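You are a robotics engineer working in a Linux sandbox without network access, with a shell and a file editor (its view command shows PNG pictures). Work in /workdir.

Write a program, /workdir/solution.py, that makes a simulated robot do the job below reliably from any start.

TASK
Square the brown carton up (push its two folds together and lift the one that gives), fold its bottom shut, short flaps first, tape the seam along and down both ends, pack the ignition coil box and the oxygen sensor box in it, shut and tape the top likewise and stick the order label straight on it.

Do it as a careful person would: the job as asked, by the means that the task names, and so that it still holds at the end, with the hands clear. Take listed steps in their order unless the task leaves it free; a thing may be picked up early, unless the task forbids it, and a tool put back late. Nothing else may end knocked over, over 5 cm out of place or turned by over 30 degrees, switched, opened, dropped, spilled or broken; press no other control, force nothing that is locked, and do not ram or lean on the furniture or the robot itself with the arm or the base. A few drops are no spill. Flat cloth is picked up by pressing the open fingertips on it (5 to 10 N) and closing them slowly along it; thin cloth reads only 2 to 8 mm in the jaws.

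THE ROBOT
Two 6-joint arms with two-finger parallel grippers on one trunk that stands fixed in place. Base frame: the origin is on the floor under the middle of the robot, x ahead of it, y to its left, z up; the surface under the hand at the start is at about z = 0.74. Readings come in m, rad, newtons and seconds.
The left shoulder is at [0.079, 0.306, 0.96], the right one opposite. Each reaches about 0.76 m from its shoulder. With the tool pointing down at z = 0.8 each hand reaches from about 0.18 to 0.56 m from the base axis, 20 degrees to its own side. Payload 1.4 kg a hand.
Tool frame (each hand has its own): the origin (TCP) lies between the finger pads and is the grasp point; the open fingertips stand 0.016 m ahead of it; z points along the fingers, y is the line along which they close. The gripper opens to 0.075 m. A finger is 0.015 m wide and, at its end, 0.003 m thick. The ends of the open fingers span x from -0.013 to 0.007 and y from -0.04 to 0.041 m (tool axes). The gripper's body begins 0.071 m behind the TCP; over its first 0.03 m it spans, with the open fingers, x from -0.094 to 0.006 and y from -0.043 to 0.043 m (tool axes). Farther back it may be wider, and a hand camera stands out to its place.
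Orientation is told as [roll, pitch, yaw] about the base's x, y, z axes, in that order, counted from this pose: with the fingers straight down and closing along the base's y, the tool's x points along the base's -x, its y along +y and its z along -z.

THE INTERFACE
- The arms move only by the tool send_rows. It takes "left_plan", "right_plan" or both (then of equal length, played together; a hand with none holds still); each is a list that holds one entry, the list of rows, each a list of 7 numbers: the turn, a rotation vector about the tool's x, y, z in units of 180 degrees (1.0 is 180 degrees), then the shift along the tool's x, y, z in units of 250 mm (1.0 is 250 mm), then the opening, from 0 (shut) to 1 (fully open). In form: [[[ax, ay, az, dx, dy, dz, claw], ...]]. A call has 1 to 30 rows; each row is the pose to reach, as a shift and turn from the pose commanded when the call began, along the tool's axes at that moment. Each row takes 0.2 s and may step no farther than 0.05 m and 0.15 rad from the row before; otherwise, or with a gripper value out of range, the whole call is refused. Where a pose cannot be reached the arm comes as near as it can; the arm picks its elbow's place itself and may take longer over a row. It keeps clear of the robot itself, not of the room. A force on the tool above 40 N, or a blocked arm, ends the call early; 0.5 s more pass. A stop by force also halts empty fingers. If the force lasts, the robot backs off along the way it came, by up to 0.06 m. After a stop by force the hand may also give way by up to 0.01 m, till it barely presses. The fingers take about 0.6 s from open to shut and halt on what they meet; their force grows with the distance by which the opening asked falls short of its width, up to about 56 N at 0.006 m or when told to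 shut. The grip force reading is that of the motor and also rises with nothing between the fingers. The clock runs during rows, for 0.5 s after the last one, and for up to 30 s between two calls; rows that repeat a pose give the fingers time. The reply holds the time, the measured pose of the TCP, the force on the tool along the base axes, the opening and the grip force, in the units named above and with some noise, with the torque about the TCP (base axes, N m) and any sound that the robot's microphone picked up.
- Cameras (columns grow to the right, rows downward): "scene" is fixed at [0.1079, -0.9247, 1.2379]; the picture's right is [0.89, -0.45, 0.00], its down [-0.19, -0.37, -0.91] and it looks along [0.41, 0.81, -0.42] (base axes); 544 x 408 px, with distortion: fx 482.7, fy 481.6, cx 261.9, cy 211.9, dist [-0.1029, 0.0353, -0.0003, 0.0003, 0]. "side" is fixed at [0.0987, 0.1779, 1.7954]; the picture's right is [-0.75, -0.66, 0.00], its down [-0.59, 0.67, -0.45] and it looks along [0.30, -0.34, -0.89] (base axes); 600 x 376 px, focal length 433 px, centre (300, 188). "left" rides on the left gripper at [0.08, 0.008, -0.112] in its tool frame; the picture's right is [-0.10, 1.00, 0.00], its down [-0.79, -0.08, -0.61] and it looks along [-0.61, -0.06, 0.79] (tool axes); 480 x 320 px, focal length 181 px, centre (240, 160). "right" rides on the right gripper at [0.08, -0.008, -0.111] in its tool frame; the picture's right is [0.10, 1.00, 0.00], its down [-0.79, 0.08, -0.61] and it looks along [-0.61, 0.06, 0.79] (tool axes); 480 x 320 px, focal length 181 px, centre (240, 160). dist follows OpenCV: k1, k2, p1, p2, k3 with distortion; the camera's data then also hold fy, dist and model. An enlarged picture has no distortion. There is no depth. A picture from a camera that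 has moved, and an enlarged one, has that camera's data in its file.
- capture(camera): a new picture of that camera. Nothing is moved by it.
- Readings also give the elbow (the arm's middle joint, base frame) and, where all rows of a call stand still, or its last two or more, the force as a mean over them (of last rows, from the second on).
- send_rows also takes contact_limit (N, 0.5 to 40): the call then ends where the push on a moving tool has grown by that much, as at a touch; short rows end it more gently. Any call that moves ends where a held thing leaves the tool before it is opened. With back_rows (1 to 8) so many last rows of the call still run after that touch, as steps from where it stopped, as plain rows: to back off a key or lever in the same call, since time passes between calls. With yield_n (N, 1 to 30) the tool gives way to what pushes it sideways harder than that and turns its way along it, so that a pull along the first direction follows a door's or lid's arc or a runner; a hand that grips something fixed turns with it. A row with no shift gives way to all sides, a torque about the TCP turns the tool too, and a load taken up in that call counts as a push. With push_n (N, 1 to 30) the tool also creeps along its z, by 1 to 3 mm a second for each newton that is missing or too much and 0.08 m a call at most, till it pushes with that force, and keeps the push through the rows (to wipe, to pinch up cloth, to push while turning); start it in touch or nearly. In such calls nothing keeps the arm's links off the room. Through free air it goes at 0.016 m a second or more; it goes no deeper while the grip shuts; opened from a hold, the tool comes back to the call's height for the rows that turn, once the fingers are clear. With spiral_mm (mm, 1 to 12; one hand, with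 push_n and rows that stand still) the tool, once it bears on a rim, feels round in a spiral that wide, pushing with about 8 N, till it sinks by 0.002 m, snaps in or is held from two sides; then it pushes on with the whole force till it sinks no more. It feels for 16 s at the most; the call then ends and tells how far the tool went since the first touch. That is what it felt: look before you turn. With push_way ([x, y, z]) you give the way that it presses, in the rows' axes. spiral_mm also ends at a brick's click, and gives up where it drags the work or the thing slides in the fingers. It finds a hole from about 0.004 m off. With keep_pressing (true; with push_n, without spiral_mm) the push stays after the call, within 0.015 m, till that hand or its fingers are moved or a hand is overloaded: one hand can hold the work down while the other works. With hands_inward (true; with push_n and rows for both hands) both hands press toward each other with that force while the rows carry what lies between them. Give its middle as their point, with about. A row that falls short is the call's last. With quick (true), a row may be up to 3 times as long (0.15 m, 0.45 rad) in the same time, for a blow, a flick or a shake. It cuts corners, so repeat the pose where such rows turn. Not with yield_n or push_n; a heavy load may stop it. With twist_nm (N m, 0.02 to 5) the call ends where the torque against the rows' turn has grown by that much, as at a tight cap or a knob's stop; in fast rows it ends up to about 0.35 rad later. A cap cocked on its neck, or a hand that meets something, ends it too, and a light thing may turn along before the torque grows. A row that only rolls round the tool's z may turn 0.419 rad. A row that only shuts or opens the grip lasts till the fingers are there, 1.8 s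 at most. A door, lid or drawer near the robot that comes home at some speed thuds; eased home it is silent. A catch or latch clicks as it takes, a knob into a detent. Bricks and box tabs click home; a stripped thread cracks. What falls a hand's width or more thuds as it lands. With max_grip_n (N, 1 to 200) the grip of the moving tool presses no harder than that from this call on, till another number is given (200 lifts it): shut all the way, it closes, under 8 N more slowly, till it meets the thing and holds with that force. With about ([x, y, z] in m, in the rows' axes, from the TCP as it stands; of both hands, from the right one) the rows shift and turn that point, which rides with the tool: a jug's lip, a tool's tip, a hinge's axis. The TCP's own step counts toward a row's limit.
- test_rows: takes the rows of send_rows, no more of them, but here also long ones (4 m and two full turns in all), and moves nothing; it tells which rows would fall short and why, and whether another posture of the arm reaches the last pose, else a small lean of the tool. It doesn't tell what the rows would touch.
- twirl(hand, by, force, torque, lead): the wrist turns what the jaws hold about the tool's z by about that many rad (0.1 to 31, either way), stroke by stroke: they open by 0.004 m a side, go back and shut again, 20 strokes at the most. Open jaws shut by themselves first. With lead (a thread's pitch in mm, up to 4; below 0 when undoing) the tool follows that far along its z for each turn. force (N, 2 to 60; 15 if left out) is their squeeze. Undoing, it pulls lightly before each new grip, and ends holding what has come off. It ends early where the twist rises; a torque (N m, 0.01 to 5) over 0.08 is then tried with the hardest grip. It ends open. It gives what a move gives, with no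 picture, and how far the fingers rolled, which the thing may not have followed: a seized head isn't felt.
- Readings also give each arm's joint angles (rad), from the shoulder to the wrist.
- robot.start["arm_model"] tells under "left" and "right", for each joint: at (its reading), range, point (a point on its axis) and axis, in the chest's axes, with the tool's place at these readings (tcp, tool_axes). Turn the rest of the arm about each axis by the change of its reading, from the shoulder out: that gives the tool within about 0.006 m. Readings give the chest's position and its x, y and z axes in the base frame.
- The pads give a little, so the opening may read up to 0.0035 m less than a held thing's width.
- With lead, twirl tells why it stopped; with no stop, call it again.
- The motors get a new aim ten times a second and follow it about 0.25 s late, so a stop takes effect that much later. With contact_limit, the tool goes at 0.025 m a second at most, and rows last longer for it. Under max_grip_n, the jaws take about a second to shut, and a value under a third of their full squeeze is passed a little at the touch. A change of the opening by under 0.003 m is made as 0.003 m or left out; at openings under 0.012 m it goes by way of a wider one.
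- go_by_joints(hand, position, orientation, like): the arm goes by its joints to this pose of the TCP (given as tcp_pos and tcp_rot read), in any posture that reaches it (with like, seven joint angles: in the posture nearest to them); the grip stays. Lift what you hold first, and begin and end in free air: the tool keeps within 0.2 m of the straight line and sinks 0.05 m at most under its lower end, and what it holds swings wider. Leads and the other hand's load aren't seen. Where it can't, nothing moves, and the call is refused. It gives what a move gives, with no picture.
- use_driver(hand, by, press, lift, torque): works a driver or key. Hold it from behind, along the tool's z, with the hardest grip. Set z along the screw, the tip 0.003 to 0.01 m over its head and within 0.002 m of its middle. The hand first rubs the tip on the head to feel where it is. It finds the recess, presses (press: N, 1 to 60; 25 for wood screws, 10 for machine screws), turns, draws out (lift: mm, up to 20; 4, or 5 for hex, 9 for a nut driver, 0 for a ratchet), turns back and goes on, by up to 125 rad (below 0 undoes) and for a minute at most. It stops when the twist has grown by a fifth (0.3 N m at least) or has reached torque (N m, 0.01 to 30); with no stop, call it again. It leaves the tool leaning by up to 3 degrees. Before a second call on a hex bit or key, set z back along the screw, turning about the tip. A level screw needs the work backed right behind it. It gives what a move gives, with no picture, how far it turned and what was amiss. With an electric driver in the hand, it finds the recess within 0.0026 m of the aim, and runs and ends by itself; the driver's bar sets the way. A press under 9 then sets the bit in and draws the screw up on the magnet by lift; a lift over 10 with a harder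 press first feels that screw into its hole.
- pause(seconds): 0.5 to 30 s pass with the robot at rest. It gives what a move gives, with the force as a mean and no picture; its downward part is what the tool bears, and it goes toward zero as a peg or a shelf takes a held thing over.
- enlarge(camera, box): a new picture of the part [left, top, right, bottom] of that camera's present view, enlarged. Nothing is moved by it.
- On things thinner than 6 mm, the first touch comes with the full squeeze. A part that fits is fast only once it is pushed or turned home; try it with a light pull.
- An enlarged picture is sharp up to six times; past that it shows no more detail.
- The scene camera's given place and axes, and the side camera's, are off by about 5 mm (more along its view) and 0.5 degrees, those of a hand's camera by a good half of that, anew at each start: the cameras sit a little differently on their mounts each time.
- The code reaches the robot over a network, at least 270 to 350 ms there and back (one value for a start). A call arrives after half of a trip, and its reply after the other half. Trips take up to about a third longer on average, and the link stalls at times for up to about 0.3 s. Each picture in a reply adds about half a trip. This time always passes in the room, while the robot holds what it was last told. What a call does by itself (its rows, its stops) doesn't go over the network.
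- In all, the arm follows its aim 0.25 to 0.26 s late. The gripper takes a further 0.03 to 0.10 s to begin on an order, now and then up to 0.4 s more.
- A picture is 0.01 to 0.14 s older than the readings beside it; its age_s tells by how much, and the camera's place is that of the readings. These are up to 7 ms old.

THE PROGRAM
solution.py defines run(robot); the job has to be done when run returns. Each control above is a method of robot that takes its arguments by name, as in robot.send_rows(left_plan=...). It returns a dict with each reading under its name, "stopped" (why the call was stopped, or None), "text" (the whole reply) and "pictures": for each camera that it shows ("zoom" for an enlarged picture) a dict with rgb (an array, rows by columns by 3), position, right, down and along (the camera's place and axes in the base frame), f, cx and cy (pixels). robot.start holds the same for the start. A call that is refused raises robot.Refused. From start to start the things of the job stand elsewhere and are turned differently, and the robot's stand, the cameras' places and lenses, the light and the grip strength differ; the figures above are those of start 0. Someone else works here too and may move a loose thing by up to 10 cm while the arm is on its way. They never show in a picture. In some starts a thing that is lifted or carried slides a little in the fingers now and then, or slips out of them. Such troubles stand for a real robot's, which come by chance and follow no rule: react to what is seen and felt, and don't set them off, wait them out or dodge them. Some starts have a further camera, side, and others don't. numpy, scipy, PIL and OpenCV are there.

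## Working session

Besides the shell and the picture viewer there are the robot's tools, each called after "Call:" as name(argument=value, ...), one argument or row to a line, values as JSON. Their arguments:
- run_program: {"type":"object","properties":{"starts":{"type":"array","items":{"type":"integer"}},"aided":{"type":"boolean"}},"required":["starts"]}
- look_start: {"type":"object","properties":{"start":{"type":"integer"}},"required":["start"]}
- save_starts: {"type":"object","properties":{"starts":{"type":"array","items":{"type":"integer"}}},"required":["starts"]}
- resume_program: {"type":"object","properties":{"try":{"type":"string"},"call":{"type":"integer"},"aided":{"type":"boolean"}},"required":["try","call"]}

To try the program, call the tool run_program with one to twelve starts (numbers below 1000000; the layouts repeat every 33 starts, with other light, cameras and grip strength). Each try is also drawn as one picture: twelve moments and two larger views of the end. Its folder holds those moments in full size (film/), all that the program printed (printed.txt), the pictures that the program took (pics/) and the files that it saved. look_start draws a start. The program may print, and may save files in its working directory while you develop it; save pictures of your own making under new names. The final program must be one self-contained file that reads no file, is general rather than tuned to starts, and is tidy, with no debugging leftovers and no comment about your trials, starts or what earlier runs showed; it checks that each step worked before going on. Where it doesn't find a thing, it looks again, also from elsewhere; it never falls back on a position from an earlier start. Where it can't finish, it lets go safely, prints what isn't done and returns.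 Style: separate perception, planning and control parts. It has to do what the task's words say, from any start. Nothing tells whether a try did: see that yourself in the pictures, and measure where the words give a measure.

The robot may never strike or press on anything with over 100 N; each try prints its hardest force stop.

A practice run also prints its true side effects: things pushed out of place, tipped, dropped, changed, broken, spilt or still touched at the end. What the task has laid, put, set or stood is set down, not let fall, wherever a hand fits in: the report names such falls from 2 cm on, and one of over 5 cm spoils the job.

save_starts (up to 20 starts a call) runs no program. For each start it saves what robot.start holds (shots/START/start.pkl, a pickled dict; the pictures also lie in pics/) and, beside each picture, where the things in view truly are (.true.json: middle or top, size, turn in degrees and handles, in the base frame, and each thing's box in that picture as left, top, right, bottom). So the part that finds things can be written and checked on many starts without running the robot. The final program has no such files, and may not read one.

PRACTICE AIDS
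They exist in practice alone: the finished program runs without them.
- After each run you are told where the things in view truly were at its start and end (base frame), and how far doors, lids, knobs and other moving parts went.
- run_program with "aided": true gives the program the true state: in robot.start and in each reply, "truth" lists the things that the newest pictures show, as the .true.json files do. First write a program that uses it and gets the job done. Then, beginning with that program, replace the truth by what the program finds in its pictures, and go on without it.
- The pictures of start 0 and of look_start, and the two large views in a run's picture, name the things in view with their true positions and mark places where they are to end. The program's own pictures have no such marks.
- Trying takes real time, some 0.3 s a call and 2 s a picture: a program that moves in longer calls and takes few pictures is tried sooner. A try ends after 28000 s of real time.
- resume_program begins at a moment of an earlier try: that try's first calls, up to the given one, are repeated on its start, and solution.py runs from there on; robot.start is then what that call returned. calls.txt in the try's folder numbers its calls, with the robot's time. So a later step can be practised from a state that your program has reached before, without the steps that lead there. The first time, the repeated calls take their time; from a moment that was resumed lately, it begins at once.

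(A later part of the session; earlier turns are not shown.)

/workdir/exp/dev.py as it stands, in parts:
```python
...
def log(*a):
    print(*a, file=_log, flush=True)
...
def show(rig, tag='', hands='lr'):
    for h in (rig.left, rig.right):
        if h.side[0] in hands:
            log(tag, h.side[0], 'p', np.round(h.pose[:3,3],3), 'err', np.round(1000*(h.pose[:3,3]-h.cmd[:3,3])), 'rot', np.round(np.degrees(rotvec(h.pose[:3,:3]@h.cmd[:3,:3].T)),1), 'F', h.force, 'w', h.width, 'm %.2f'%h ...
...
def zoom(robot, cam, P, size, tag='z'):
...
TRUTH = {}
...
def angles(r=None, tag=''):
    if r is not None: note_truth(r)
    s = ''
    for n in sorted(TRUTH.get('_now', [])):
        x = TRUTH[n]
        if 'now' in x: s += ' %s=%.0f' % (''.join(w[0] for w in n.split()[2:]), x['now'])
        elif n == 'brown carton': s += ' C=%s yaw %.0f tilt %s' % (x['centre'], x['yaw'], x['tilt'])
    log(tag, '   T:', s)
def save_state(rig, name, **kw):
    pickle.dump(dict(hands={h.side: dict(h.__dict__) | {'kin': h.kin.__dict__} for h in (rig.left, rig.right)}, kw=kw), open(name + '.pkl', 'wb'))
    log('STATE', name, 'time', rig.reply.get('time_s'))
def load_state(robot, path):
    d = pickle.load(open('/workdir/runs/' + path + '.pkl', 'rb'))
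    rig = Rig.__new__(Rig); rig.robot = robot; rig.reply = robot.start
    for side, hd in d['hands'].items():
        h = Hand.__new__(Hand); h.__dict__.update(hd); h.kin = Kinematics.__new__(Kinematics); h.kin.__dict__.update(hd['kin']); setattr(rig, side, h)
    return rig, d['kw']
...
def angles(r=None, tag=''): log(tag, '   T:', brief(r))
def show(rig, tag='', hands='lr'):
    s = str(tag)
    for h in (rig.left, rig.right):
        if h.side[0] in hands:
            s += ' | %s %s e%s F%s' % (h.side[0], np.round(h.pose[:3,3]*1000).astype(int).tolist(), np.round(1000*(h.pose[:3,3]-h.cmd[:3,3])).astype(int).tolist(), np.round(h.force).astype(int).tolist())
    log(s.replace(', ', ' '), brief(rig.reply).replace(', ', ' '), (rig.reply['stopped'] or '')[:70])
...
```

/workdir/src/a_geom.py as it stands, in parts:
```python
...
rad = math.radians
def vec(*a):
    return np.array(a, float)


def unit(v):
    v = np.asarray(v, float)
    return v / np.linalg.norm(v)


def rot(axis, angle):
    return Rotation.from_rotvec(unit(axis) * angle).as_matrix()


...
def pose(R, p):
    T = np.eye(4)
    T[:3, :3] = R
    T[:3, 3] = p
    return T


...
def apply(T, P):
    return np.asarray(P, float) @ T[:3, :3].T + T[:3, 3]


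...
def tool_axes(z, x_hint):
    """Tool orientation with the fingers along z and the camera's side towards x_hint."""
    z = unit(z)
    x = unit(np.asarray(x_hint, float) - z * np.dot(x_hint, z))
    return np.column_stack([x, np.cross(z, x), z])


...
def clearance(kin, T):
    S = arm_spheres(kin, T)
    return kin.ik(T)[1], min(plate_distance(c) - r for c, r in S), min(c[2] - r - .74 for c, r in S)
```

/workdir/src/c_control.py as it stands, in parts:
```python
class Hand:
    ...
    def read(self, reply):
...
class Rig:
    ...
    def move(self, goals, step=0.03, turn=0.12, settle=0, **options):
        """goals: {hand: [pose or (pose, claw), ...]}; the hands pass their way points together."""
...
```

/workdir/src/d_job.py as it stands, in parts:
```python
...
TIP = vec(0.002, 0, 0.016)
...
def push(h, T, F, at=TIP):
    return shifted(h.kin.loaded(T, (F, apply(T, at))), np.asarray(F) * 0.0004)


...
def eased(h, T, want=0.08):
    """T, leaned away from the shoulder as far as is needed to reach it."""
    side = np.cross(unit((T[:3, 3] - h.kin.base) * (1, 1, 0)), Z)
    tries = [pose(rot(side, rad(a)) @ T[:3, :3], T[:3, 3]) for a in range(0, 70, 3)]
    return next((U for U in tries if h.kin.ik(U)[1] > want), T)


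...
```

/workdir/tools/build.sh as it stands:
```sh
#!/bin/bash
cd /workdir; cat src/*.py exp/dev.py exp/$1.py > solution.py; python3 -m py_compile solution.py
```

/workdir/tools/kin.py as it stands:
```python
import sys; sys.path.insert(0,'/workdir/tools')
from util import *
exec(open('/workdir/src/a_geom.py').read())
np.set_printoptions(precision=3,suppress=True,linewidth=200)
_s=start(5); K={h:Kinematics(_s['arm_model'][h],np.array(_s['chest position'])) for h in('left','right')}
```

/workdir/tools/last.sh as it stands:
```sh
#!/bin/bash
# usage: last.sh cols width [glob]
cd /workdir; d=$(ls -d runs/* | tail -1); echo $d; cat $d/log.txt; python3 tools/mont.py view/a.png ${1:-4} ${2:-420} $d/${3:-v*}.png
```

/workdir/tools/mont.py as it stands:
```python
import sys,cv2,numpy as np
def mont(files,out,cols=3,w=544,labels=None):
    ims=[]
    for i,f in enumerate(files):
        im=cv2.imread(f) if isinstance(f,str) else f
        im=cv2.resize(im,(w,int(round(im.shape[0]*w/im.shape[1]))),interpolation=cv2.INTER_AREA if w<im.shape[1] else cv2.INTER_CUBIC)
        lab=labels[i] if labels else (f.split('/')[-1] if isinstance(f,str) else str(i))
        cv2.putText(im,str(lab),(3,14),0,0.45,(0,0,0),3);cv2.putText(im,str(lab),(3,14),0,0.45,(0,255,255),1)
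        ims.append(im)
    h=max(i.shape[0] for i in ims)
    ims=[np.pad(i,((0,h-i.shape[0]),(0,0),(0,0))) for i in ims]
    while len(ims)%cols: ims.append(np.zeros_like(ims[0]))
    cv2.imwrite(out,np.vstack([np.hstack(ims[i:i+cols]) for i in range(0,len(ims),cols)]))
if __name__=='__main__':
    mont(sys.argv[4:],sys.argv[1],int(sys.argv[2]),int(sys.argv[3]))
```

```bash
cd /workdir && tools/last.sh 2 600
```

```text
runs/025_start13
down | l [441 5 763] e[0 0 0] F[0 0 0]  C=[0.433 -0.124 0.742] y-92 t0 lw=2 stopped in row 2 (left hand): the force on the tool changed by as much
down | r [423 -412 762] e[0 0 0] F[0 0 0]  C=[0.433 -0.124 0.742] y-92 t0 lw=2 stopped in row 2 (right hand): the force on the tool changed by as muc
pinch | l [438 -16 764] e[3 22 -3] F[0 4 1] | r [424 -392 754] e[4 -21 -6] F[0 -5 -1]  C=[0.432 -0.121 0.742] y-92 t0 lw=2 
[-0.0975 -0.0004  0.0112] [ 0.2516 -0.0018  0.0075] {<<run_path>.Hand object at 0x7f5ab4bfc2f0>: np.float64(0.7479019668979445), <<run_path>.Hand object at 0x7f5ab4c00b90>: np.float64(0.746048180686888)}
at45 | l [438 -12 763] e[4 29 -2] F[-1 7 2] | r [428 -366 846] e[7 -36 -9] F[0 -10 2]  C=[0.434 -0.113 0.758] y-91 t9 lw=16 
0.3407797663713471
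at103 | l [440 -4 762] e[7 6 10] F[2 4 3] | r [429 -232 902] e[8 -11 25] F[-1 -9 11]  C=[0.433 -0.117 0.743] y-93 t1 ltf=1 lw=91 
left off | l [440 127 887] e[-2 2 -8] F[2 0 -1] | r [429 -219 902] e[9 2 25] F[0 -2 7]  C=[0.433 -0.117 0.742] y-93 t0 ltf=1 lw=96 
over | l [440 127 887] e[-2 2 -8] F[0 0 -1] | r [441 -104 866] e[17 7 40] F[-5 -4 15]  C=[0.444 -0.099 0.742] y-90 t0 ltf=1 lw=135 
free | l [440 127 887] e[-2 2 -8] F[1 1 0] | r [426 -222 950] e[-1 1 -3] F[-2 0 -1]  C=[0.439 -0.108 0.742] y-91 t0 ltf=1 lw=83 
    T:  C=[0.439, -0.108, 0.742] y-91 t0 ltf=1 lw=83
STATE tube time 91.1
```

View /workdir/view/a.png

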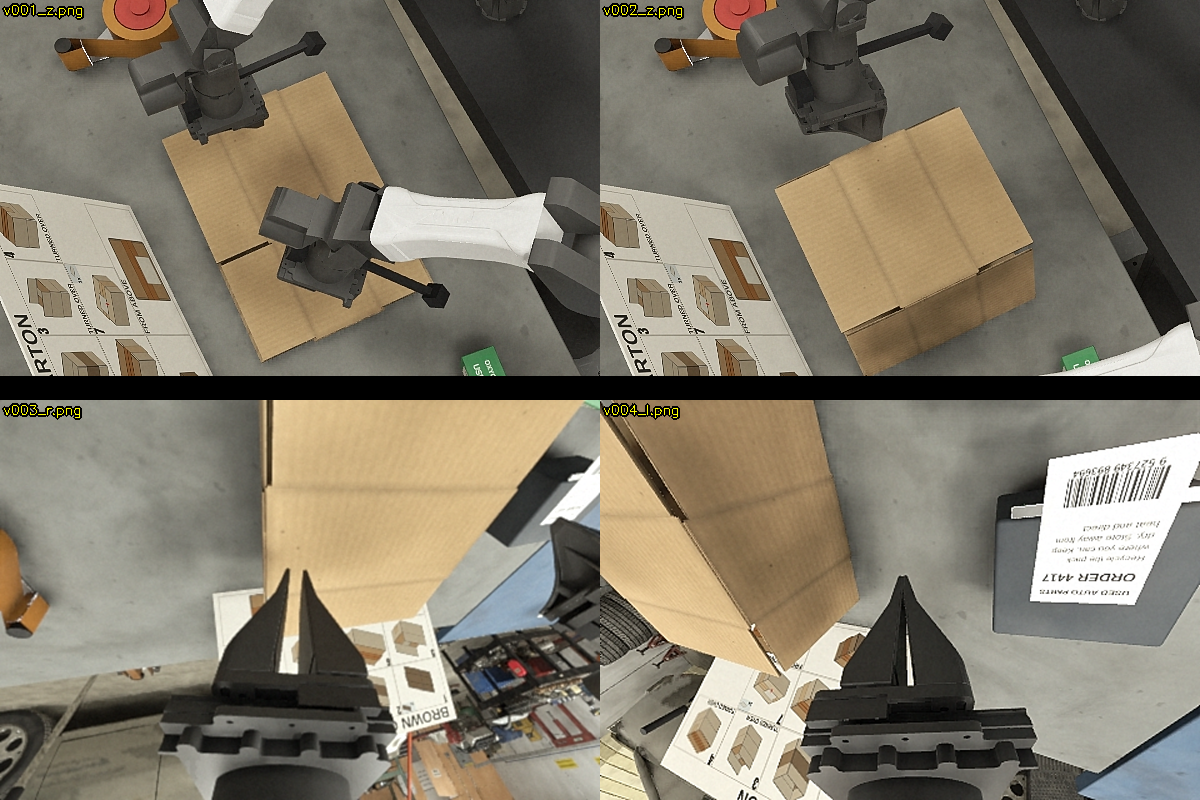

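```bash
cd /workdir
cat exp/e6.py; cat tools/pinchsearch.py; cat tools/dry.py; tail -5 runs/025_start13/calls.txt; cat tools/util.py
```

```text
def run(robot):
    rig=Rig(robot); L,R=rig.left,rig.right; note_truth(robot.start)
    C=carton_from_truth()
    square_up(rig,C)
    zoom(robot,'side',(.42,-.15,.8),0.45)
    save_state(rig,'lying')
    t=TRUTH['brown carton']; c=vec(*t['centre'][:2],.818); psi0=rad(t['yaw']+90); log(c,psi0)
    L.claw=1
    def P(h,c,psi,al,out=0):
        ey=rot(Z,psi)@Y; ex=rot(Z,psi)@X
        if h is L: return pinch_pose(c,psi,1,rad(al),rad(30),rad(60),-1,out)
        o=tool_axes(ey*.75-Z*.65+ex*.25,-ex)
        return pose(o,c-ey*(.105+out)-o@TIP)
    def Q(h,c,psi,al,F,W=0,out=0):
        T=P(h,c,psi,al,out); return h.kin.loaded(T,((-1 if h is L else 1)*F*(rot(Z,psi)@Y)+Z*W,apply(T,TIP)))
    def cen(al): return vec(*c[:2],.74+.075*math.cos(rad(al))+.126*math.sin(rad(al))+.02)
    def ps(a): return psi0+(rad(12)-psi0)*a/90
    rig.move({L:joint_path(L,shifted(P(L,c,psi0,0,.04),Z*.01),4)+[P(L,c,psi0,0,0)]},step=.015); show(rig,'pre')
    rig.move({L:[Q(L,c,psi0,0,2)],R:[Q(R,c+Z*.045,psi0,0,3)]},step=.008); show(rig,'pinch3')
    rig.move({R:[Q(R,c+Z*.003,psi0,0,3)]},step=.008); show(rig,'slid')
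    rig.move({L:[Q(L,c,psi0,0,7)],R:[Q(R,c,psi0,0,7)]},step=.008); show(rig,'pinch7')
    zoom(robot,'side',(.42,-.15,.8),0.45)
    save_state(rig,'pinched',c=c,psi=psi0)
    for als in ((0,10,20,30,45),(60,75,90)):
        rig.move({h:[Q(h,cen(a),ps(a),a,7,.4) for a in als] for h in(L,R)},step=.012,turn=.06); show(rig,als[-1])
        zoom(robot,'side',(.42,-.15,.85),0.45)
    rig.move({h:[Q(h,cen(90)-Z*.025,ps(90),90,7)] for h in(L,R)},step=.006); show(rig,'down')
    zoom(robot,'side',(.42,-.15,.85),0.45)
    save_state(rig,'stood',c=c)
    rig.move({h:[P(h,cen(90)-Z*.022,ps(90),90,o) for o in(0,.05)] for h in(L,R)},step=.008); show(rig,'free')
    zoom(robot,'side',(.42,-.15,.85),0.45); zoom(robot,'scene',(.42,-.15,.85),0.45)
    save_state(rig,'free',c=c)
import sys; sys.path.insert(0,'/workdir/tools')
from kin import *
def beam(P): return np.linalg.norm(np.maximum(0,np.array([P[0]-0.17,abs(P[1])-0.43,P[2]-0.856])))
SPH=[((.085,0,-.123),.025),((-.09,.04,-.06),.012),((-.09,-.04,-.06),.012),((0,.04,-.075),.012),((0,-.04,-.075),.012),((-.044,0,-.11),.032)]
def clear(k,T):
    q,m=k.ik(T); p,_=k.chain(q)
    S=[(apply(T,c),r) for c,r in SPH]+[(p[2],.045),(p[3],.045)]
    pl=rot(Z,k.mirror*q[0])@rot(Y,q[1]+q[2]+q[3]-math.pi); ax=pl@X
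    S+=[(p[3]+ax*.064*s,.035) for s in(1,)]
    return m,min(beam(c)-r for c,r in S),min(c[2]-r-.74 for c,r in S)
def pinch(c,psi,side,al,a0,beta,flat,lift=.015):
    ey=rot(Z,psi)@Y; ex=rot(Z,psi)@X; inward=-side*ey
    Rr=rot(ey,al+a0); z=math.cos(beta)*(Rr@ex)+math.sin(beta)*inward
    R=tool_axes(z,flat*inward); h=.075*abs(math.cos(al))+.126*abs(math.sin(al))+(lift if 0<al<1.57 else 0)
    tip=vec(*c,.74+h)+side*ey*.105
    return pose(R,tip-R@vec(.002,0,.016))
if __name__=='__main__':
  for c in((.41,-.15),(.44,-.15),(.41,-.08)):
   for psi in(0,15,30):
    for h,side in(('left',1),('right',-1)):
      out=[]
      for flat in(1,-1):
        for a0 in(0,10,20,30,40):
          for b0 in (30,45,60,75):
            for b1 in (30,45,60,75):
              if flat<0 and min(b0,b1)<55: continue
              r=np.array([clear(K[h],pinch(c,rad(psi),side,rad(a),rad(a0),rad(b0+(b1-b0)*a/90),flat)) for a in(0,20,45,70,90)]).min(0)
              out.append((round(min(r[0],.3)+min(r[1]-.02,.02)*5+min(r[2]-.015,.03)*5,2),flat,a0,b0,b1,r.round(3).tolist()))
      out=[o for o in out if o[5][0]>.03 and o[5][1]>.02 and o[5][2]>.01]
      out.sort(reverse=True); print(c,psi,h,len(out),out[:2])
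"""dry run of solution.py on a purely kinematic stand-in: dry.py START [state.pkl]"""
import sys,os,runpy,copy,traceback
sys.path.insert(0,'/workdir/tools')
from util import *
os.makedirs('/tmp/dry',exist_ok=True); os.chdir('/tmp/dry')
G=runpy.run_path('/workdir/solution.py')
class Mock:
    class Refused(Exception): pass
    def __init__(s,n,state=None):
        s.start=start(n); s.start['truth']=list(truth(n).values()); s.t=0; s.calls=0
        s.kin={h:G['Kinematics'](s.start['arm_model'][h],np.array(s.start['chest position'])) for h in('left','right')}
        s.T={h:G['pose'](G['from_rpy'](s.start[h+'_tcp_rot']),s.start[h+'_tcp_pos']) for h in s.kin}; s.w={h:0.075 for h in s.kin}
        if state:
            d=pickle.load(open('/workdir/runs/'+state+'.pkl','rb'))
            for h in s.kin: s.T[h]=d['hands'][h]['cmd'].copy(); s.w[h]=d['hands'][h]['width']
    def rep(s,stopped=None):
        r=dict(s.start); r['stopped']=stopped; r['time_s']=s.t; s.calls+=1
        for h,T in s.T.items():
            q=s.kin[h].ik(T)[0]
            r[h+'_tcp_pos']=T[:3,3].tolist(); r[h+'_tcp_rot']=G['to_rpy'](T[:3,:3]).tolist(); r[h+'_joint angles']=[q[0],q[1],0,*q[2:]]; r[h+'_gripper_width']=s.w[h]
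        return r
    def send_rows(s,**k):
        for h in s.kin:
            if h+'_plan' in k:
                rows=k[h+'_plan'][0]; T0=s.T[h]; assert len(rows)<=30
                for r in rows:
                    T=T0@G['pose'](G['from_rotvec'](np.array(r[:3])*np.pi),np.array(r[3:6])*.25)
                    d,a=G['gap'](T,s.T[h]); assert d<=0.05 and a<=0.15,(d,a); assert 0<=r[6]<=1
                    if 'contact_limit' in k and G['apply'](T,(0,0,0.016))[2]<0.739: return s.rep('touch')
                    s.T[h]=T; s.w[h]=r[6]*0.075
        s.t+=0.2*len(rows)+0.9
        return s.rep()
    def test_rows(s,**k): return s.rep()
    def pause(s,seconds): s.t+=seconds; return s.rep()
    def capture(s,camera): return s.rep()
    def enlarge(s,camera,box):
        r=s.rep(); r['pictures']={'zoom':s.start['pictures'][camera]}; return r
m=Mock(int(sys.argv[1]),sys.argv[2] if len(sys.argv)>2 else None)
try: G['run'](m); print('dry ok',m.calls,'calls',round(m.t),'s')
except Exception as e:
    tb=traceback.extract_tb(e.__traceback__); print('DRY FAIL',repr(e)); print('\n'.join(f'  {t.lineno} {t.line[:150]}' for t in tb[1:4]))
32 86.8 s send_rows
33 91.1 s send_rows
34 91.4 s enlarge
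35 91.9 s capture
36 92.3 s capture
import json,glob,pickle,numpy as np,cv2,sys
sys.path.insert(0,'/workdir/tools')
from mont import mont
def loadpic(f):
    p=json.load(open(f[:-4]+'.json'))
    for k in('position','right','down','along'): p[k]=np.array(p[k])
    p['rgb']=cv2.imread(f)[:,:,::-1].copy()
    return p
def proj(p,P):
    d=np.asarray(P,float)-p['position']
    z=d@p['along']; x=d@p['right']/z; y=d@p['down']/z
    if 'dist' in p:
        k1,k2,p1,p2,k3=p['dist']; r=x*x+y*y; g=1+k1*r+k2*r*r+k3*r**3
        x,y=x*g+2*p1*x*y+p2*(r+2*x*x),y*g+p1*(r+2*y*y)+2*p2*x*y
    u=np.stack([p['f']*x+p['cx']-0.5,p.get('fy',p['f'])*y+p['cy']-0.5],-1)
    u[z<=0.01]=-1e4
    return u
def ortho(p,z=0.74,x0=0.0,x1=1.0,y0=-0.8,y1=0.6,res=0.003):
    xs=np.arange(x1,x0,-res); ys=np.arange(y1,y0,-res)
    X,Y=np.meshgrid(xs,ys,indexing='ij')
    u=proj(p,np.stack([X,Y,np.full_like(X,z)],-1)).astype(np.float32)
    return cv2.remap(p['rgb'][:,:,::-1],u[...,0],u[...,1],cv2.INTER_LINEAR)
def truth(s):
    T={}
    for f in glob.glob(f'/workdir/shots/{s}/pics/*.true.json'):
        for t in json.load(open(f))['things']: T[t['name']]=t
    return T
def start(s): return pickle.load(open(f'/workdir/shots/{s}/start.pkl','rb'))
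def recs(run):
    out=[]; f=open(f'/workdir/runs/{run}/rec.pkl','rb')
    while True:
        try: out.append(pickle.load(f))
        except EOFError: return out
```

```bash
cd /workdir && cat > exp/e6.py <<'EOF'
def run(robot):
    rig,kw=load_state(robot,'025_start13/tube'); L,R=rig.left,rig.right
    zoom(robot,'side',(.42,-.15,.8),0.5)
    t=TRUTH['brown carton']; psi=rad(t['yaw']+90); ey=rot(Z,psi)@Y; ex=rot(Z,psi)@X
    c=vec(*t['centre'][:2],.74)-ey*.007
    L.claw=R.claw=0
    def P(h,p,out=0,F=0,W=0):
        s=1 if h is L else -1
        o=tool_axes(-s*ey*.7-Z*.65+ex*.3,-ex)
        return push(h,pose(o,p+s*ey*(.112+out)-o@TIP),-s*F*ey+Z*W)
    p=c-ex*.035+Z*.055
    rig.move({h:[P(h,p+Z*.13,.04),P(h,p,.025)] for h in(L,R)}); show(rig,'pre')
    rig.move({h:[P(h,p,0,2),P(h,p,0,6)] for h in(L,R)},step=.008); show(rig,'pinch')
    zoom(robot,'side',(.42,-.15,.8),0.5)
    for dz in (.03,.06,.09,.11,.125,.14):
        rig.move({h:[P(h,p+Z*dz,0,6,.4)] for h in(L,R)},step=.01); show(rig,dz)
        if dz in(.09,.14): zoom(robot,'side',(.42,-.15,.85),0.5)
    save_state(rig,'hung',p=p,psi=psi)
    rig.move({h:[P(h,p+Z*.14,0,3.5,.4)] for h in(L,R)},step=.01); show(rig,'soft')
    for dx,dz in((0,.115),(.03,.11),(.05,.105)):
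        rig.move({h:[P(h,p+Z*dz+ex*dx,0,6,-1)] for h in(L,R)},step=.008); show(rig,dz)
    zoom(robot,'side',(.42,-.15,.85),0.5)
    rig.move({h:[P(h,p+Z*.108+ex*.05,o) for o in (0,.05)] for h in(L,R)},step=.008); show(rig,'free')
    zoom(robot,'side',(.42,-.15,.85),0.5)
    save_state(rig,'stood')
EOF
tools/build.sh e6 && python3 tools/dry.py 13 025_start13/tube | tail -3
```

```text
dry ok 19 calls 24 s
```

Call:
resume_program(
  try="025_start13",
  call=33,
  aided=true,
)

```text
start 13: the program ran to its end; ended at 117 s after 20 calls; force stops 0; side effects: none; picture: runs/026_start13/film.png
truly, at the start (base frame, m): brown carton middle [0.407, -0.147, 0.742], turned -106.0 degrees; ignition coil box middle [0.535, 0.071, 0.762], turned -91.0 degrees; brown carton inside top [0.364, -0.134, 0.818], turned -106.0 degrees; oxygen sensor box middle [0.316, 0.153, 0.76], turned 83.0 degrees; order label middle [0.425, 0.237, 0.815], turned -83.0 degrees; brown carton front bottom flap middle [0.322, -0.122, 0.742], turned to 0.0 degrees (shut 90.0, open 0.0); brown carton left bottom flap middle [0.334, -0.094, 0.748], turned to 0.0 degrees (shut 90.0, open 0.0); brown carton left wall middle [0.416, -0.118, 0.748], turned to 2.0 degrees (shut 90.0, open 0.0); brown carton back wall middle [0.365, -0.291, 0.751], turned to 178.0 degrees (shut 90.0, open 0.0); brown carton back bottom flap middle [0.28, -0.266, 0.751], turned to 0.0 degrees (shut 90.0, open 0.0); brown carton front top flap middle [0.492, -0.172, 0.742], turned to 0.0 degrees (shut 90.0, open 0.0); brown carton left top flap middle [0.497, -0.142, 0.748], turned to 0.0 degrees (shut 90.0, open 0.0); brown carton back top flap middle [0.45, -0.316, 0.751], turned to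 0.0 degrees (shut 90.0, open 0.0); label feeder middle [0.458, 0.241, 0.777], turned -83.0 degrees; red tape gun middle [0.473, -0.476, 0.769], turned -15.0 degrees; leaflet middle [0.723, -0.099, 0.873], turned -89.0 degrees
truly, at the end (base frame, m): brown carton middle [0.413, -0.13, 0.866], turned -62.0 degrees; ignition coil box middle [0.319, 0.307, 0.762], turned -92.0 degrees; brown carton inside top [0.481, -0.095, 0.911], turned -62.0 degrees; oxygen sensor box middle [0.316, 0.153, 0.76], turned 83.0 degrees; order label middle [0.425, 0.237, 0.815], turned -83.0 degrees; brown carton left wall middle [0.441, -0.033, 0.866], turned to 63.5 degrees (shut 90.0, open 0.0); brown carton left bottom flap middle [0.441, -0.033, 0.951], turned to -0.0 degrees (shut 90.0, open 0.0); brown carton right bottom flap middle [0.538, -0.223, 0.951], turned to 0.1 degrees (shut 90.0, open 0.0); brown carton right wall middle [0.539, -0.223, 0.866], turned to 63.5 degrees (shut 90.0, open 0.0); brown carton left top flap middle [0.441, -0.033, 0.782], turned to 1.0 degrees (shut 90.0, open 0.0); brown carton front bottom flap middle [0.413, -0.13, 0.955], turned to 0.2 degrees (shut 90.0, open 0.0); brown carton right top flap middle [0.538, -0.223, 0.782], turned to -0.0 degrees (shut 90.0, open 0.0); brown carton back bottom flap middle [0.566, -0.125, 0.955], turned to -0.0 degrees (shut 90.0, open 0.0); brown carton back wall middle [0.566, -0.125, 0.866], turned to 116.5 degrees (shut 90.0, open 0.0); brown carton front top flap middle [0.413, -0.13, 0.778], turned to 0.2 degrees (shut 90.0, open 0.0); label feeder middle [0.458, 0.241, 0.777], turned -83.0 degrees
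truly, parts that move: brown carton front bottom flap turns from 90 (shut) to 0 (open) degrees: 0 at the start, 0 to 0.2 on the way, 0.2 at the end; brown carton left bottom flap turns from 90 (shut) to 0 (open) degrees: 0 at the start, 0 to 0 on the way, -0 at the end; brown carton left wall turns from 90 (shut) to 0 (open) degrees: 2 at the start, 2 to 135 on the way, 63.5 at the end; brown carton back wall turns from 90 (shut) to 0 (open) degrees: 178 at the start, 45 to 178 on the way, 116.5 at the end; brown carton back bottom flap turns from 90 (shut) to 0 (open) degrees: 0 at the start, 0 to 0 on the way, -0 at the end; brown carton front top flap turns from 90 (shut) to 0 (open) degrees: 0 at the start, 0 to 0.4 on the way, 0.2 at the end; brown carton left top flap turns from 90 (shut) to 0 (open) degrees: 0 at the start, 0 to 1 on the way, 1 at the end; brown carton back top flap turns from 90 (shut) to 0 (open) degrees: 0 at the start, 0 to 1.2 on the way, 1.1 at the end
```

```bash
cd /workdir && tools/last.sh 3 420
```

```text
runs/026_start13
pre | l [406 35 810] e[2 1 5] F[0 0 1] | r [401 -266 811] e[3 -3 5] F[0 -1 1]  C=[0.439 -0.108 0.742] y-91 t0 ltf=1 lw=83 
pinch | l [400 4 812] e[0 17 -10] F[-2 7 2] | r [398 -234 807] e[8 -17 -7] F[2 -6 -2]  C=[0.441 -0.107 0.742] y-91 t0 ltf=1 lw=83 
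0.03 | l [399 6 831] e[-1 19 -23] F[-2 4 -1] | r [396 -232 837] e[5 -15 -9] F[-2 -4 -1]  C=[0.433 -0.109 0.761] y-91 t7 ltf=1 lw=84 
0.06 | l [399 6 859] e[0 19 -24] F[0 5 -3] | r [396 -231 866] e[4 -14 -10] F[0 -4 0]  C=[0.422 -0.109 0.784] y-92 t17 ltf=1 lw=84 
0.09 | l [400 7 888] e[1 19 -25] F[0 6 -2] | r [395 -231 896] e[4 -14 -11] F[0 -5 -1]  C=[0.408 -0.109 0.81] y-92 t30 ltf=1 lw=84 
0.11 | l [400 6 910] e[2 19 -23] F[0 5 -2] | r [397 -231 916] e[6 -14 -10] F[0 -5 0]  C=[0.395 -0.109 0.831] y-93 t42 ltf=1 lw=84 
0.125 | l [401 6 924] e[3 19 -23] F[0 6 -1] | r [397 -231 931] e[5 -14 -10] F[0 -4 -1]  C=[0.383 -0.108 0.847] y-93 t52 ltf=1 lw=84 
0.14 | l [401 6 938] e[4 18 -24] F[-1 6 -2] | r [396 -231 946] e[4 -14 -10] F[0 -4 0]  C=[0.346 -0.104 0.889] y-93 t97 ltf=1 lw=83 
STATE hung time 107.0
soft | l [402 6 941] e[2 10 -16] F[-2 2 -2] | r [395 -232 946] e[1 -6 -6] F[-1 -2 -2]  C=[0.347 -0.105 0.893] y-92 t99 ltf=1 lw=83 
0.115 | l [401 0 927] e[5 9 -2] F[0 3 1] | r [395 -228 926] e[5 -10 1] F[0 -2 0]  C=[0.37 -0.105 0.866] y-82 t90 btf=1 ltf=1 lw=68 
0.11 | l [424 -12 926] e[-1 0 2] F[-2 2 -1] | r [419 -221 920] e[-1 -3 0] F[-3 0 1]  C=[0.399 -0.122 0.866] y-69 t90 btf=1 ltf=1 lw=63 
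0.105 | l [444 -13 920] e[0 -1 2] F[-2 1 -1] | r [440 -221 915] e[0 -3 0] F[-2 0 0]  C=[0.413 -0.13 0.866] y-63 t90 btf=1 ltf=1 lw=63 
free | l [456 58 910] e[2 0 -3] F[2 0 0] | r [447 -287 916] e[-1 1 2] F[0 1 0]  C=[0.413 -0.13 0.866] y-62 t90 ltf=1 lw=64 
STATE stood time 116.7
```

View /workdir/view/a.png

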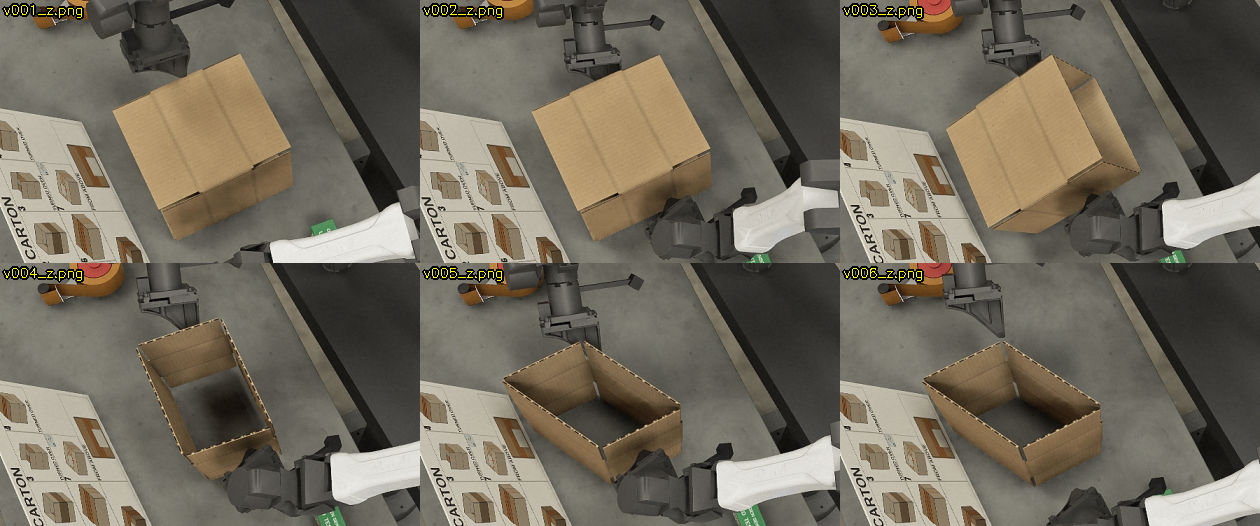

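```bash
cd /workdir
grep -n "107\.\|106\." runs/026_start13/calls.txt
cat > exp/e10.py <<'EOF'
def standing_from_truth():
    a,b=TRUTH['brown carton'],TRUTH['brown carton back wall']
    psi=rad(a['yaw']+90); c=(vec(*a['centre'])+vec(*b['centre']))/2
    return pose(rot(Z,psi),(c[0],c[1],c[2]+.051))
def flap_pose(h,B,n,half,a,t,F,r=.055,s=0):
    n=B[:3,:3]@n; c,sn=math.cos(rad(a)),math.sin(rad(a))
    out=Z*sn-n*c
    p=B[:3,3]-n*half+np.cross(Z,n)*s+r*(Z*c+n*sn)+out*.006
    away=unit((p-h.kin.base)*(1,1,0))
    o=tool_axes(-Z+n*math.tan(rad(t)),-away)
    T=eased(h,pose(o,p)); T=pose(T[:3,:3],p-T[:3,:3]@TIP)
    return push(h,T,-F*out)
def run(robot):
    rig,kw=load_state(robot,'026_start13/hung'); L,R=rig.left,rig.right
    p=kw['p']; psi=kw['psi']
    def P(h,p,psi,out=0,F=0,W=0):
        s=1 if h is L else -1; ey=rot(Z,psi)@Y; ex=rot(Z,psi)@X
        o=tool_axes(-s*ey*.7-Z*.65+ex*.3,-ex)
        return push(h,pose(o,p+s*ey*(.112+out)-o@TIP),-s*F*ey+Z*W)
    q=vec(.40,-.16,p[2]); ps=rad(25)
    rig.move({h:[P(h,p+(q-p)*k/4+Z*.14,psi+(ps-psi)*k/4,0,6.5,.4) for k in range(1,5)] for h in(L,R)},step=.01); show(rig,'carried')
    zoom(robot,'side',(.42,-.15,.85),0.5)
    rig.move({h:[P(h,q+Z*.112,ps,0,6.5,0)] for h in(L,R)},step=.008); show(rig,'down')
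    rig.move({h:[P(h,q+Z*.112,ps,o) for o in (.01,.04)] for h in(L,R)},step=.02); show(rig,'free')
    zoom(robot,'side',(.42,-.15,.85),0.5); angles()
    save_state(rig,'stood')
    B=standing_from_truth(); log(B[:3,3])
    N={L:-Y,R:Y}
    rig.move({h:[flap_pose(h,B,N[h],.135,0,40,0),flap_pose(h,B,N[h],.115,0,40,0)] for h in(L,R)}); show(rig,'pre')
    for seq in (((0,40,1),(20,40,1.5),(45,35,2)),((45,35,1),(70,30,2),(90,25,2)),((90,25,1),(110,22,2),(125,20,2)),((125,20,2),(140,15,3))):
        rig.move({h:[flap_pose(h,B,N[h],.105,*w) for w in seq] for h in(L,R)},step=.008); show(rig,seq[-1][0])
        top=seq[-1][0]
        rig.move({h:[flap_pose(h,B,N[h],.105,max(-10,top-d),30,0) for d in(25,50,80)] for h in(L,R)},step=.012); show(rig,'  rest')
    zoom(robot,'side',(.42,-.15,.85),0.5); angles()
    save_state(rig,'short')
EOF
tools/build.sh e10 && python3 tools/dry.py 13 026_start13/hung | tail -3
```

```text
45:45 107.0 s send_rows
46:46 107.3 s enlarge
  494 rig.move({h:[P(h,p+(q-p)*k/4+Z*.14,psi+(ps-psi)*k/4,0,6.5,.4) for k in range(1,5)] for h in(L,R)},step=.01); show(rig,'carried')
  250 return self.play(plans, **options)
  456 r = _play3(self, plans, **o)
```

```bash
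cd /workdir && python3 tools/dry.py 13 026_start13/hung | head -3; cat > /tmp/t.py <<'EOF'
import sys; sys.path.insert(0,'/workdir/tools')
from kin import *
TIP=vec(.002,0,.016)
for h,s in(('left',1),('right',-1)):
  for psi in (0,15,30):
    for comp in ((.7,.65,.3),(.7,.5,.5),(.6,.65,.5),(.5,.8,.3),(.8,.4,.4)):
      ey=rot(Z,rad(psi))@Y; ex=rot(Z,rad(psi))@X
      o=tool_axes(-s*ey*comp[0]-Z*comp[1]+ex*comp[2],-ex)
      print(h,psi,comp,[np.round(clearance(K[h],pose(o,vec(.40,-.16,z)+s*ey*.112-o@TIP))[:2],2).tolist() for z in(.795,.87,.94)])
EOF
python3 /tmp/t.py
```

```text
DRY FAIL RuntimeError('right hand cannot reach [ 0.4313 -0.2457  0.9599] (array([-0.1729,  0.751 ,  1.1384,  1.5627,  0.659 , -0.5473]), -0.026772590426603182)')
  494 rig.move({h:[P(h,p+(q-p)*k/4+Z*.14,psi+(ps-psi)*k/4,0,6.5,.4) for k in range(1,5)] for h in(L,R)},step=.01); show(rig,'carried')
  250 return self.play(plans, **options)
left 0 (0.7, 0.65, 0.3) [[1.01, 0.08], [1.07, 0.11], [1.09, 0.17]]
left 0 (0.7, 0.5, 0.5) [[0.71, 0.06], [0.79, 0.08], [0.89, 0.13]]
left 0 (0.6, 0.65, 0.5) [[0.87, 0.06], [0.94, 0.09], [1.07, 0.14]]
left 0 (0.5, 0.8, 0.3) [[1.19, 0.09], [1.23, 0.13], [0.97, 0.18]]
left 0 (0.8, 0.4, 0.4) [[0.57, 0.07], [0.79, 0.09], [0.86, 0.13]]
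left 15 (0.7, 0.65, 0.3) [[0.77, 0.04], [0.83, 0.08], [0.9, 0.14]]
left 15 (0.7, 0.5, 0.5) [[0.58, 0.02], [0.63, 0.05], [0.74, 0.11]]
left 15 (0.6, 0.65, 0.5) [[0.73, 0.03], [0.8, 0.06], [0.85, 0.13]]
left 15 (0.5, 0.8, 0.3) [[0.95, 0.05], [0.95, 0.1], [0.95, 0.16]]
left 15 (0.8, 0.4, 0.4) [[0.33, 0.03], [0.57, 0.05], [0.64, 0.11]]
left 30 (0.7, 0.65, 0.3) [[0.6, 0.01], [0.6, 0.07], [0.6, 0.14]]
left 30 (0.7, 0.5, 0.5) [[0.52, -0.01], [0.52, 0.04], [0.52, 0.11]]
left 30 (0.6, 0.65, 0.5) [[0.53, 0.0], [0.53, 0.05], [0.53, 0.12]]
left 30 (0.5, 0.8, 0.3) [[0.62, 0.03], [0.62, 0.09], [0.62, 0.15]]
left 30 (0.8, 0.4, 0.4) [[0.3, -0.01], [0.5, 0.03], [0.54, 0.1]]
right 0 (0.7, 0.65, 0.3) [[0.68, 0.08], [0.68, 0.11], [0.59, 0.17]]
right 0 (0.7, 0.5, 0.5) [[0.53, 0.06], [0.53, 0.08], [0.53, 0.13]]
right 0 (0.6, 0.65, 0.5) [[0.72, 0.06], [0.74, 0.09], [0.74, 0.14]]
right 0 (0.5, 0.8, 0.3) [[0.94, 0.09], [0.9, 0.13], [0.62, 0.18]]
right 0 (0.8, 0.4, 0.4) [[0.39, 0.07], [0.39, 0.09], [0.39, 0.13]]
right 15 (0.7, 0.65, 0.3) [[0.68, 0.14], [0.46, 0.16], [0.22, 0.2]]
right 15 (0.7, 0.5, 0.5) [[0.49, 0.11], [0.49, 0.13], [0.49, 0.16]]
right 15 (0.6, 0.65, 0.5) [[0.67, 0.11], [0.67, 0.13], [0.64, 0.17]]
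right 15 (0.5, 0.8, 0.3) [[0.89, 0.13], [0.64, 0.16], [0.38, 0.21]]
right 15 (0.8, 0.4, 0.4) [[0.41, 0.13], [0.41, 0.14], [0.19, 0.17]]
right 30 (0.7, 0.65, 0.3) [[0.25, 0.2], [0.04, 0.21], [-0.22, 0.25]]
right 30 (0.7, 0.5, 0.5) [[0.49, 0.17], [0.29, 0.18], [0.06, 0.21]]
right 30 (0.6, 0.65, 0.5) [[0.66, 0.17], [0.5, 0.18], [0.26, 0.21]]
right 30 (0.5, 0.8, 0.3) [[0.58, 0.19], [0.35, 0.21], [0.09, 0.25]]
right 30 (0.8, 0.4, 0.4) [[-0.01, 0.19], [-0.18, 0.19], [-0.41, 0.22]]
```

```bash
cd /workdir && python3 - <<'EOF'
s=open('exp/e10.py').read()
s=s.replace("o=tool_axes(-s*ey*.7-Z*.65+ex*.3,-ex)","o=rot(Z,psi/3)@tool_axes(-s*Y*.7-Z*.65+X*.3,-X)")
open('exp/e10.py','w').write(s)
EOF
tools/build.sh e10 && python3 tools/dry.py 13 026_start13/hung | head -3
```

```text
dry ok 15 calls 33 s
```

Call:
resume_program(
  try="026_start13",
  call=45,
  aided=true,
)

```text
start 13: the program crashed; ended at 121 s after 8 calls; force stops 0; side effects: wj carton right bottom is still touched; wj carton left bottom is still touched; picture: runs/027_start13/film.png
truly, at the start (base frame, m): brown carton middle [0.407, -0.147, 0.742], turned -106.0 degrees; ignition coil box middle [0.535, 0.071, 0.762], turned -91.0 degrees; brown carton inside top [0.364, -0.134, 0.818], turned -106.0 degrees; oxygen sensor box middle [0.316, 0.153, 0.76], turned 83.0 degrees; order label middle [0.425, 0.237, 0.815], turned -83.0 degrees; brown carton front bottom flap middle [0.322, -0.122, 0.742], turned to 0.0 degrees (shut 90.0, open 0.0); brown carton left bottom flap middle [0.334, -0.094, 0.748], turned to 0.0 degrees (shut 90.0, open 0.0); brown carton left wall middle [0.416, -0.118, 0.748], turned to 2.0 degrees (shut 90.0, open 0.0); brown carton back wall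 middle [0.365, -0.291, 0.751], turned to 178.0 degrees (shut 90.0, open 0.0); brown carton back bottom flap middle [0.28, -0.266, 0.751], turned to 0.0 degrees (shut 90.0, open 0.0); brown carton front top flap middle [0.492, -0.172, 0.742], turned to 0.0 degrees (shut 90.0, open 0.0); brown carton left top flap middle [0.497, -0.142, 0.748], turned to 0.0 degrees (shut 90.0, open 0.0); brown carton back top flap middle [0.45, -0.316, 0.751], turned to 0.0 degrees (shut 90.0, open 0.0); label feeder middle [0.458, 0.241, 0.777], turned -83.0 degrees; red tape gun middle [0.473, -0.476, 0.769], turned -15.0 degrees; leaflet middle [0.723, -0.099, 0.873], turned -89.0 degrees
truly, at the end (base frame, m): brown carton middle [0.369, -0.205, 0.866], turned -15.0 degrees; ignition coil box middle [0.319, 0.307, 0.762], turned -92.0 degrees; brown carton inside top [0.389, -0.13, 0.911], turned -15.0 degrees; oxygen sensor box middle [0.316, 0.153, 0.76], turned 83.0 degrees; order label middle [0.425, 0.237, 0.815], turned -83.0 degrees; brown carton right bottom flap middle [0.538, -0.196, 0.951], turned to 4.5 degrees (shut 90.0, open 0.0); brown carton left bottom flap middle [0.337, -0.146, 0.951], turned to 8.0 degrees (shut 90.0, open 0.0); brown carton back bottom flap middle [0.505, -0.134, 0.955], turned to -1.6 degrees (shut 90.0, open 0.0); brown carton right wall middle [0.539, -0.198, 0.866], turned to 41.1 degrees (shut 90.0, open 0.0); brown carton front bottom flap middle [0.368, -0.207, 0.955], turned to -4.4 degrees (shut 90.0, open 0.0); brown carton left wall middle [0.334, -0.141, 0.866], turned to 41.1 degrees (shut 90.0, open 0.0); brown carton back wall middle [0.504, -0.135, 0.866], turned to 138.9 degrees (shut 90.0, open 0.0); brown carton right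 top flap middle [0.539, -0.198, 0.782], turned to 0.0 degrees (shut 90.0, open 0.0); brown carton left top flap middle [0.335, -0.141, 0.782], turned to 1.0 degrees (shut 90.0, open 0.0); brown carton back top flap middle [0.504, -0.135, 0.778], turned to 0.5 degrees (shut 90.0, open 0.0); brown carton front top flap middle [0.369, -0.205, 0.778], turned to -0.1 degrees (shut 90.0, open 0.0)
truly, parts that move: brown carton front bottom flap turns from 90 (shut) to 0 (open) degrees: 0 at the start, -4.4 to 0.2 on the way, -4.4 at the end; brown carton left bottom flap turns from 90 (shut) to 0 (open) degrees: 0 at the start, 0 to 8 on the way, 8 at the end; brown carton left wall turns from 90 (shut) to 0 (open) degrees: 2 at the start, 2 to 84.1 on the way, 41.1 at the end; brown carton back wall turns from 90 (shut) to 0 (open) degrees: 178 at the start, 95.9 to 178 on the way, 138.9 at the end; brown carton back bottom flap turns from 90 (shut) to 0 (open) degrees: 0 at the start, -1.6 to 0 on the way, -1.6 at the end; brown carton front top flap turns from 90 (shut) to 0 (open) degrees: 0 at the start, -0.1 to 0.4 on the way, -0.1 at the end; brown carton left top flap turns from 90 (shut) to 0 (open) degrees: 0 at the start, 0 to 1 on the way, 1 at the end; brown carton back top flap turns from 90 (shut) to 0 (open) degrees: 0 at the start, 0 to 1.2 on the way, 0.5 at the end
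Traceback (most recent call last):
  File "solution.py", line 506, in run
    rig.move({h:[flap_pose(h,B,N[h],.105,max(-10,top-d),30,0) for d in(25,50,80)] for h in(L,R)},step=.012); show(rig,'  rest')
    ~~~~~~~~^^^^^^^^^^^^^^^^^^^^^^^^^^^^^^^^^^^^^^^^^^^^^^^^^^^^^^^^^^^^^^^^^^^^^^^^^^^^^^^^^^^^^^^^^^^^^^^
  File "solution.py", line 250, in move
    return self.play(plans, **options)
           ~~~~~~~~~^^^^^^^^^^^^^^^^^^
  File "solution.py", line 456, in _play4
    r = _play3(self, plans, **o)
  File "solution.py", line 435, in _play2
    r = _play(self, plans, **o)
  File "solution.py", line 224, in play
    raise RuntimeError('%s hand cannot reach %s %s' % (hand.side, T[:3, 3], hand.kin.ik(T)))
RuntimeError: right hand cannot reach [ 0.5517 -0.2274  0.9854] (array([ 0.0377,  1.044 ,  0.2401,  1.5573,  1.1714, -0.2655]), -0.050000000000003375)
```

```bash
cd /workdir && tools/last.sh 3 420
```

```text
runs/027_start13
carried | l [364 -68 972] e[2 1 -5] F[1 -1 0] | r [426 -246 959] e[-2 1 2] F[-3 1 -1]  C=[0.381 -0.187 0.903] y-50 t107 btf=1 ltf=1 lw=67 rbf=1 
down | l [364 -69 952] e[2 0 5] F[0 0 1] | r [429 -248 932] e[1 0 5] F[1 0 0]  C=[0.395 -0.191 0.866] y-36 t90 btf=1 ltf=1 lw=65 rbf=1 
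free | l [333 -13 917] e[1 -2 -1] F[1 -2 0] | r [462 -307 924] e[-1 2 6] F[-4 1 0]  C=[0.395 -0.191 0.866] y-36 t90 btf=1 ltf=1 lw=65 rbf=1 
    T:  C=[0.395, -0.191, 0.866] y-36 t90 btf=1 ltf=1 lw=65 rbf=1
STATE stood time 113.8
[ 0.4615 -0.1535  0.917 ]
pre | l [354 -78 988] e[-2 0 2] F[-3 2 -2] | r [557 -233 982] e[0 -1 -4] F[4 1 2]  C=[0.395 -0.191 0.866] y-36 t90 btf=1 ltf=1 lw=65 rbf=1 
45 | l [390 -109 983] e[-12 1 13] F[-4 4 0] | r [527 -208 974] e[17 -10 4] F[6 -3 3]  C=[0.369 -0.205 0.866] y-15 t90 bbf=-2 fbf=-4 lbf=8 ltf=1 lw=41 rbf=4 
```

View /workdir/view/a.png

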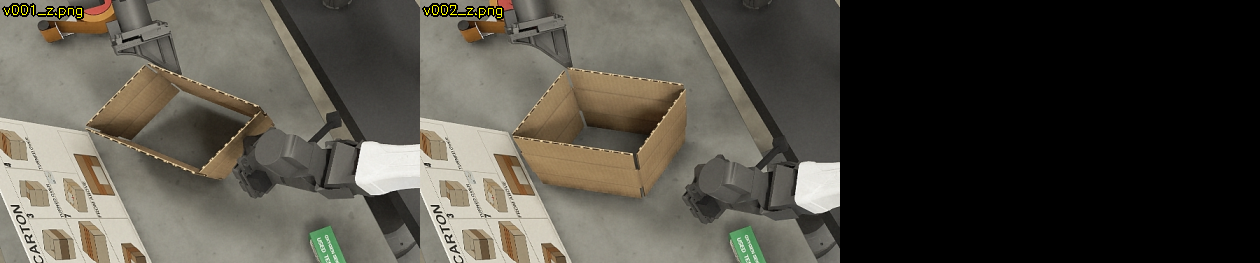

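```bash
cd /workdir && cat >> exp/dev.py <<'EOF'
def standing_from_truth():
    a,b=TRUTH['brown carton'],TRUTH['brown carton back wall']
    psi=rad(a['yaw']+90); c=(vec(*a['centre'])+vec(*b['centre']))/2
    return pose(rot(Z,psi),(c[0],c[1],c[2]+.051))
def on_wall(h):
    t=TRUTH['brown carton %s wall'%h.side]
    return np.round((apply(h.pose,TIP)-t['centre'])*1000).astype(int).tolist()
EOF
cat > exp/e10.py <<'EOF'
def run(robot):
    rig,kw=load_state(robot,'026_start13/hung'); L,R=rig.left,rig.right
    zoom(robot,'side',(.42,-.15,.85),0.5)
    log(TRUTH['brown carton'],TRUTH['brown carton left wall'])
    p=kw['p']; psi=kw['psi']
    def P(h,p,psi,out=0,F=0,W=0):
        s=1 if h is L else -1; ey=rot(Z,psi)@Y; ex=rot(Z,psi)@X
        o=rot(Z,psi/3)@tool_axes(-s*Y*.7-Z*.65+X*.3,-X)
        return push(h,pose(o,p+s*ey*(.112+out)-o@TIP),-s*F*ey+Z*W)
    def st(tag): show(rig,tag); log('       ',on_wall(L),on_wall(R),round(np.linalg.norm(apply(L.pose,TIP)-apply(R.pose,TIP)),4))
    for k in range(2):
        rig.move({h:[P(h,p+Z*.14,psi,0,6,.4)] for h in(L,R)},settle=10); st('wait')
    q=vec(.40,-.16,p[2]); ps=rad(25)
    for k in range(1,7):
        rig.move({h:[P(h,p+(q-p)*k/6+Z*.14,psi+(ps-psi)*k/6,0,6,.4)] for h in(L,R)},step=.01); st(k)
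        if k%2==0: zoom(robot,'side',(.42,-.15,.85),0.5)
EOF
tools/build.sh e10 && python3 tools/dry.py 13 026_start13/hung | head -3
```

```text
DRY FAIL KeyError('brown carton right wall')
  492 rig.move({h:[P(h,p+Z*.14,psi,0,6,.4)] for h in(L,R)},settle=10); st('wait')
  490 def st(tag): show(rig,tag); log('       ',on_wall(L),on_wall(R),round(np.linalg.norm(apply(L.pose,TIP)-apply(R.pose,TIP)),4))
```

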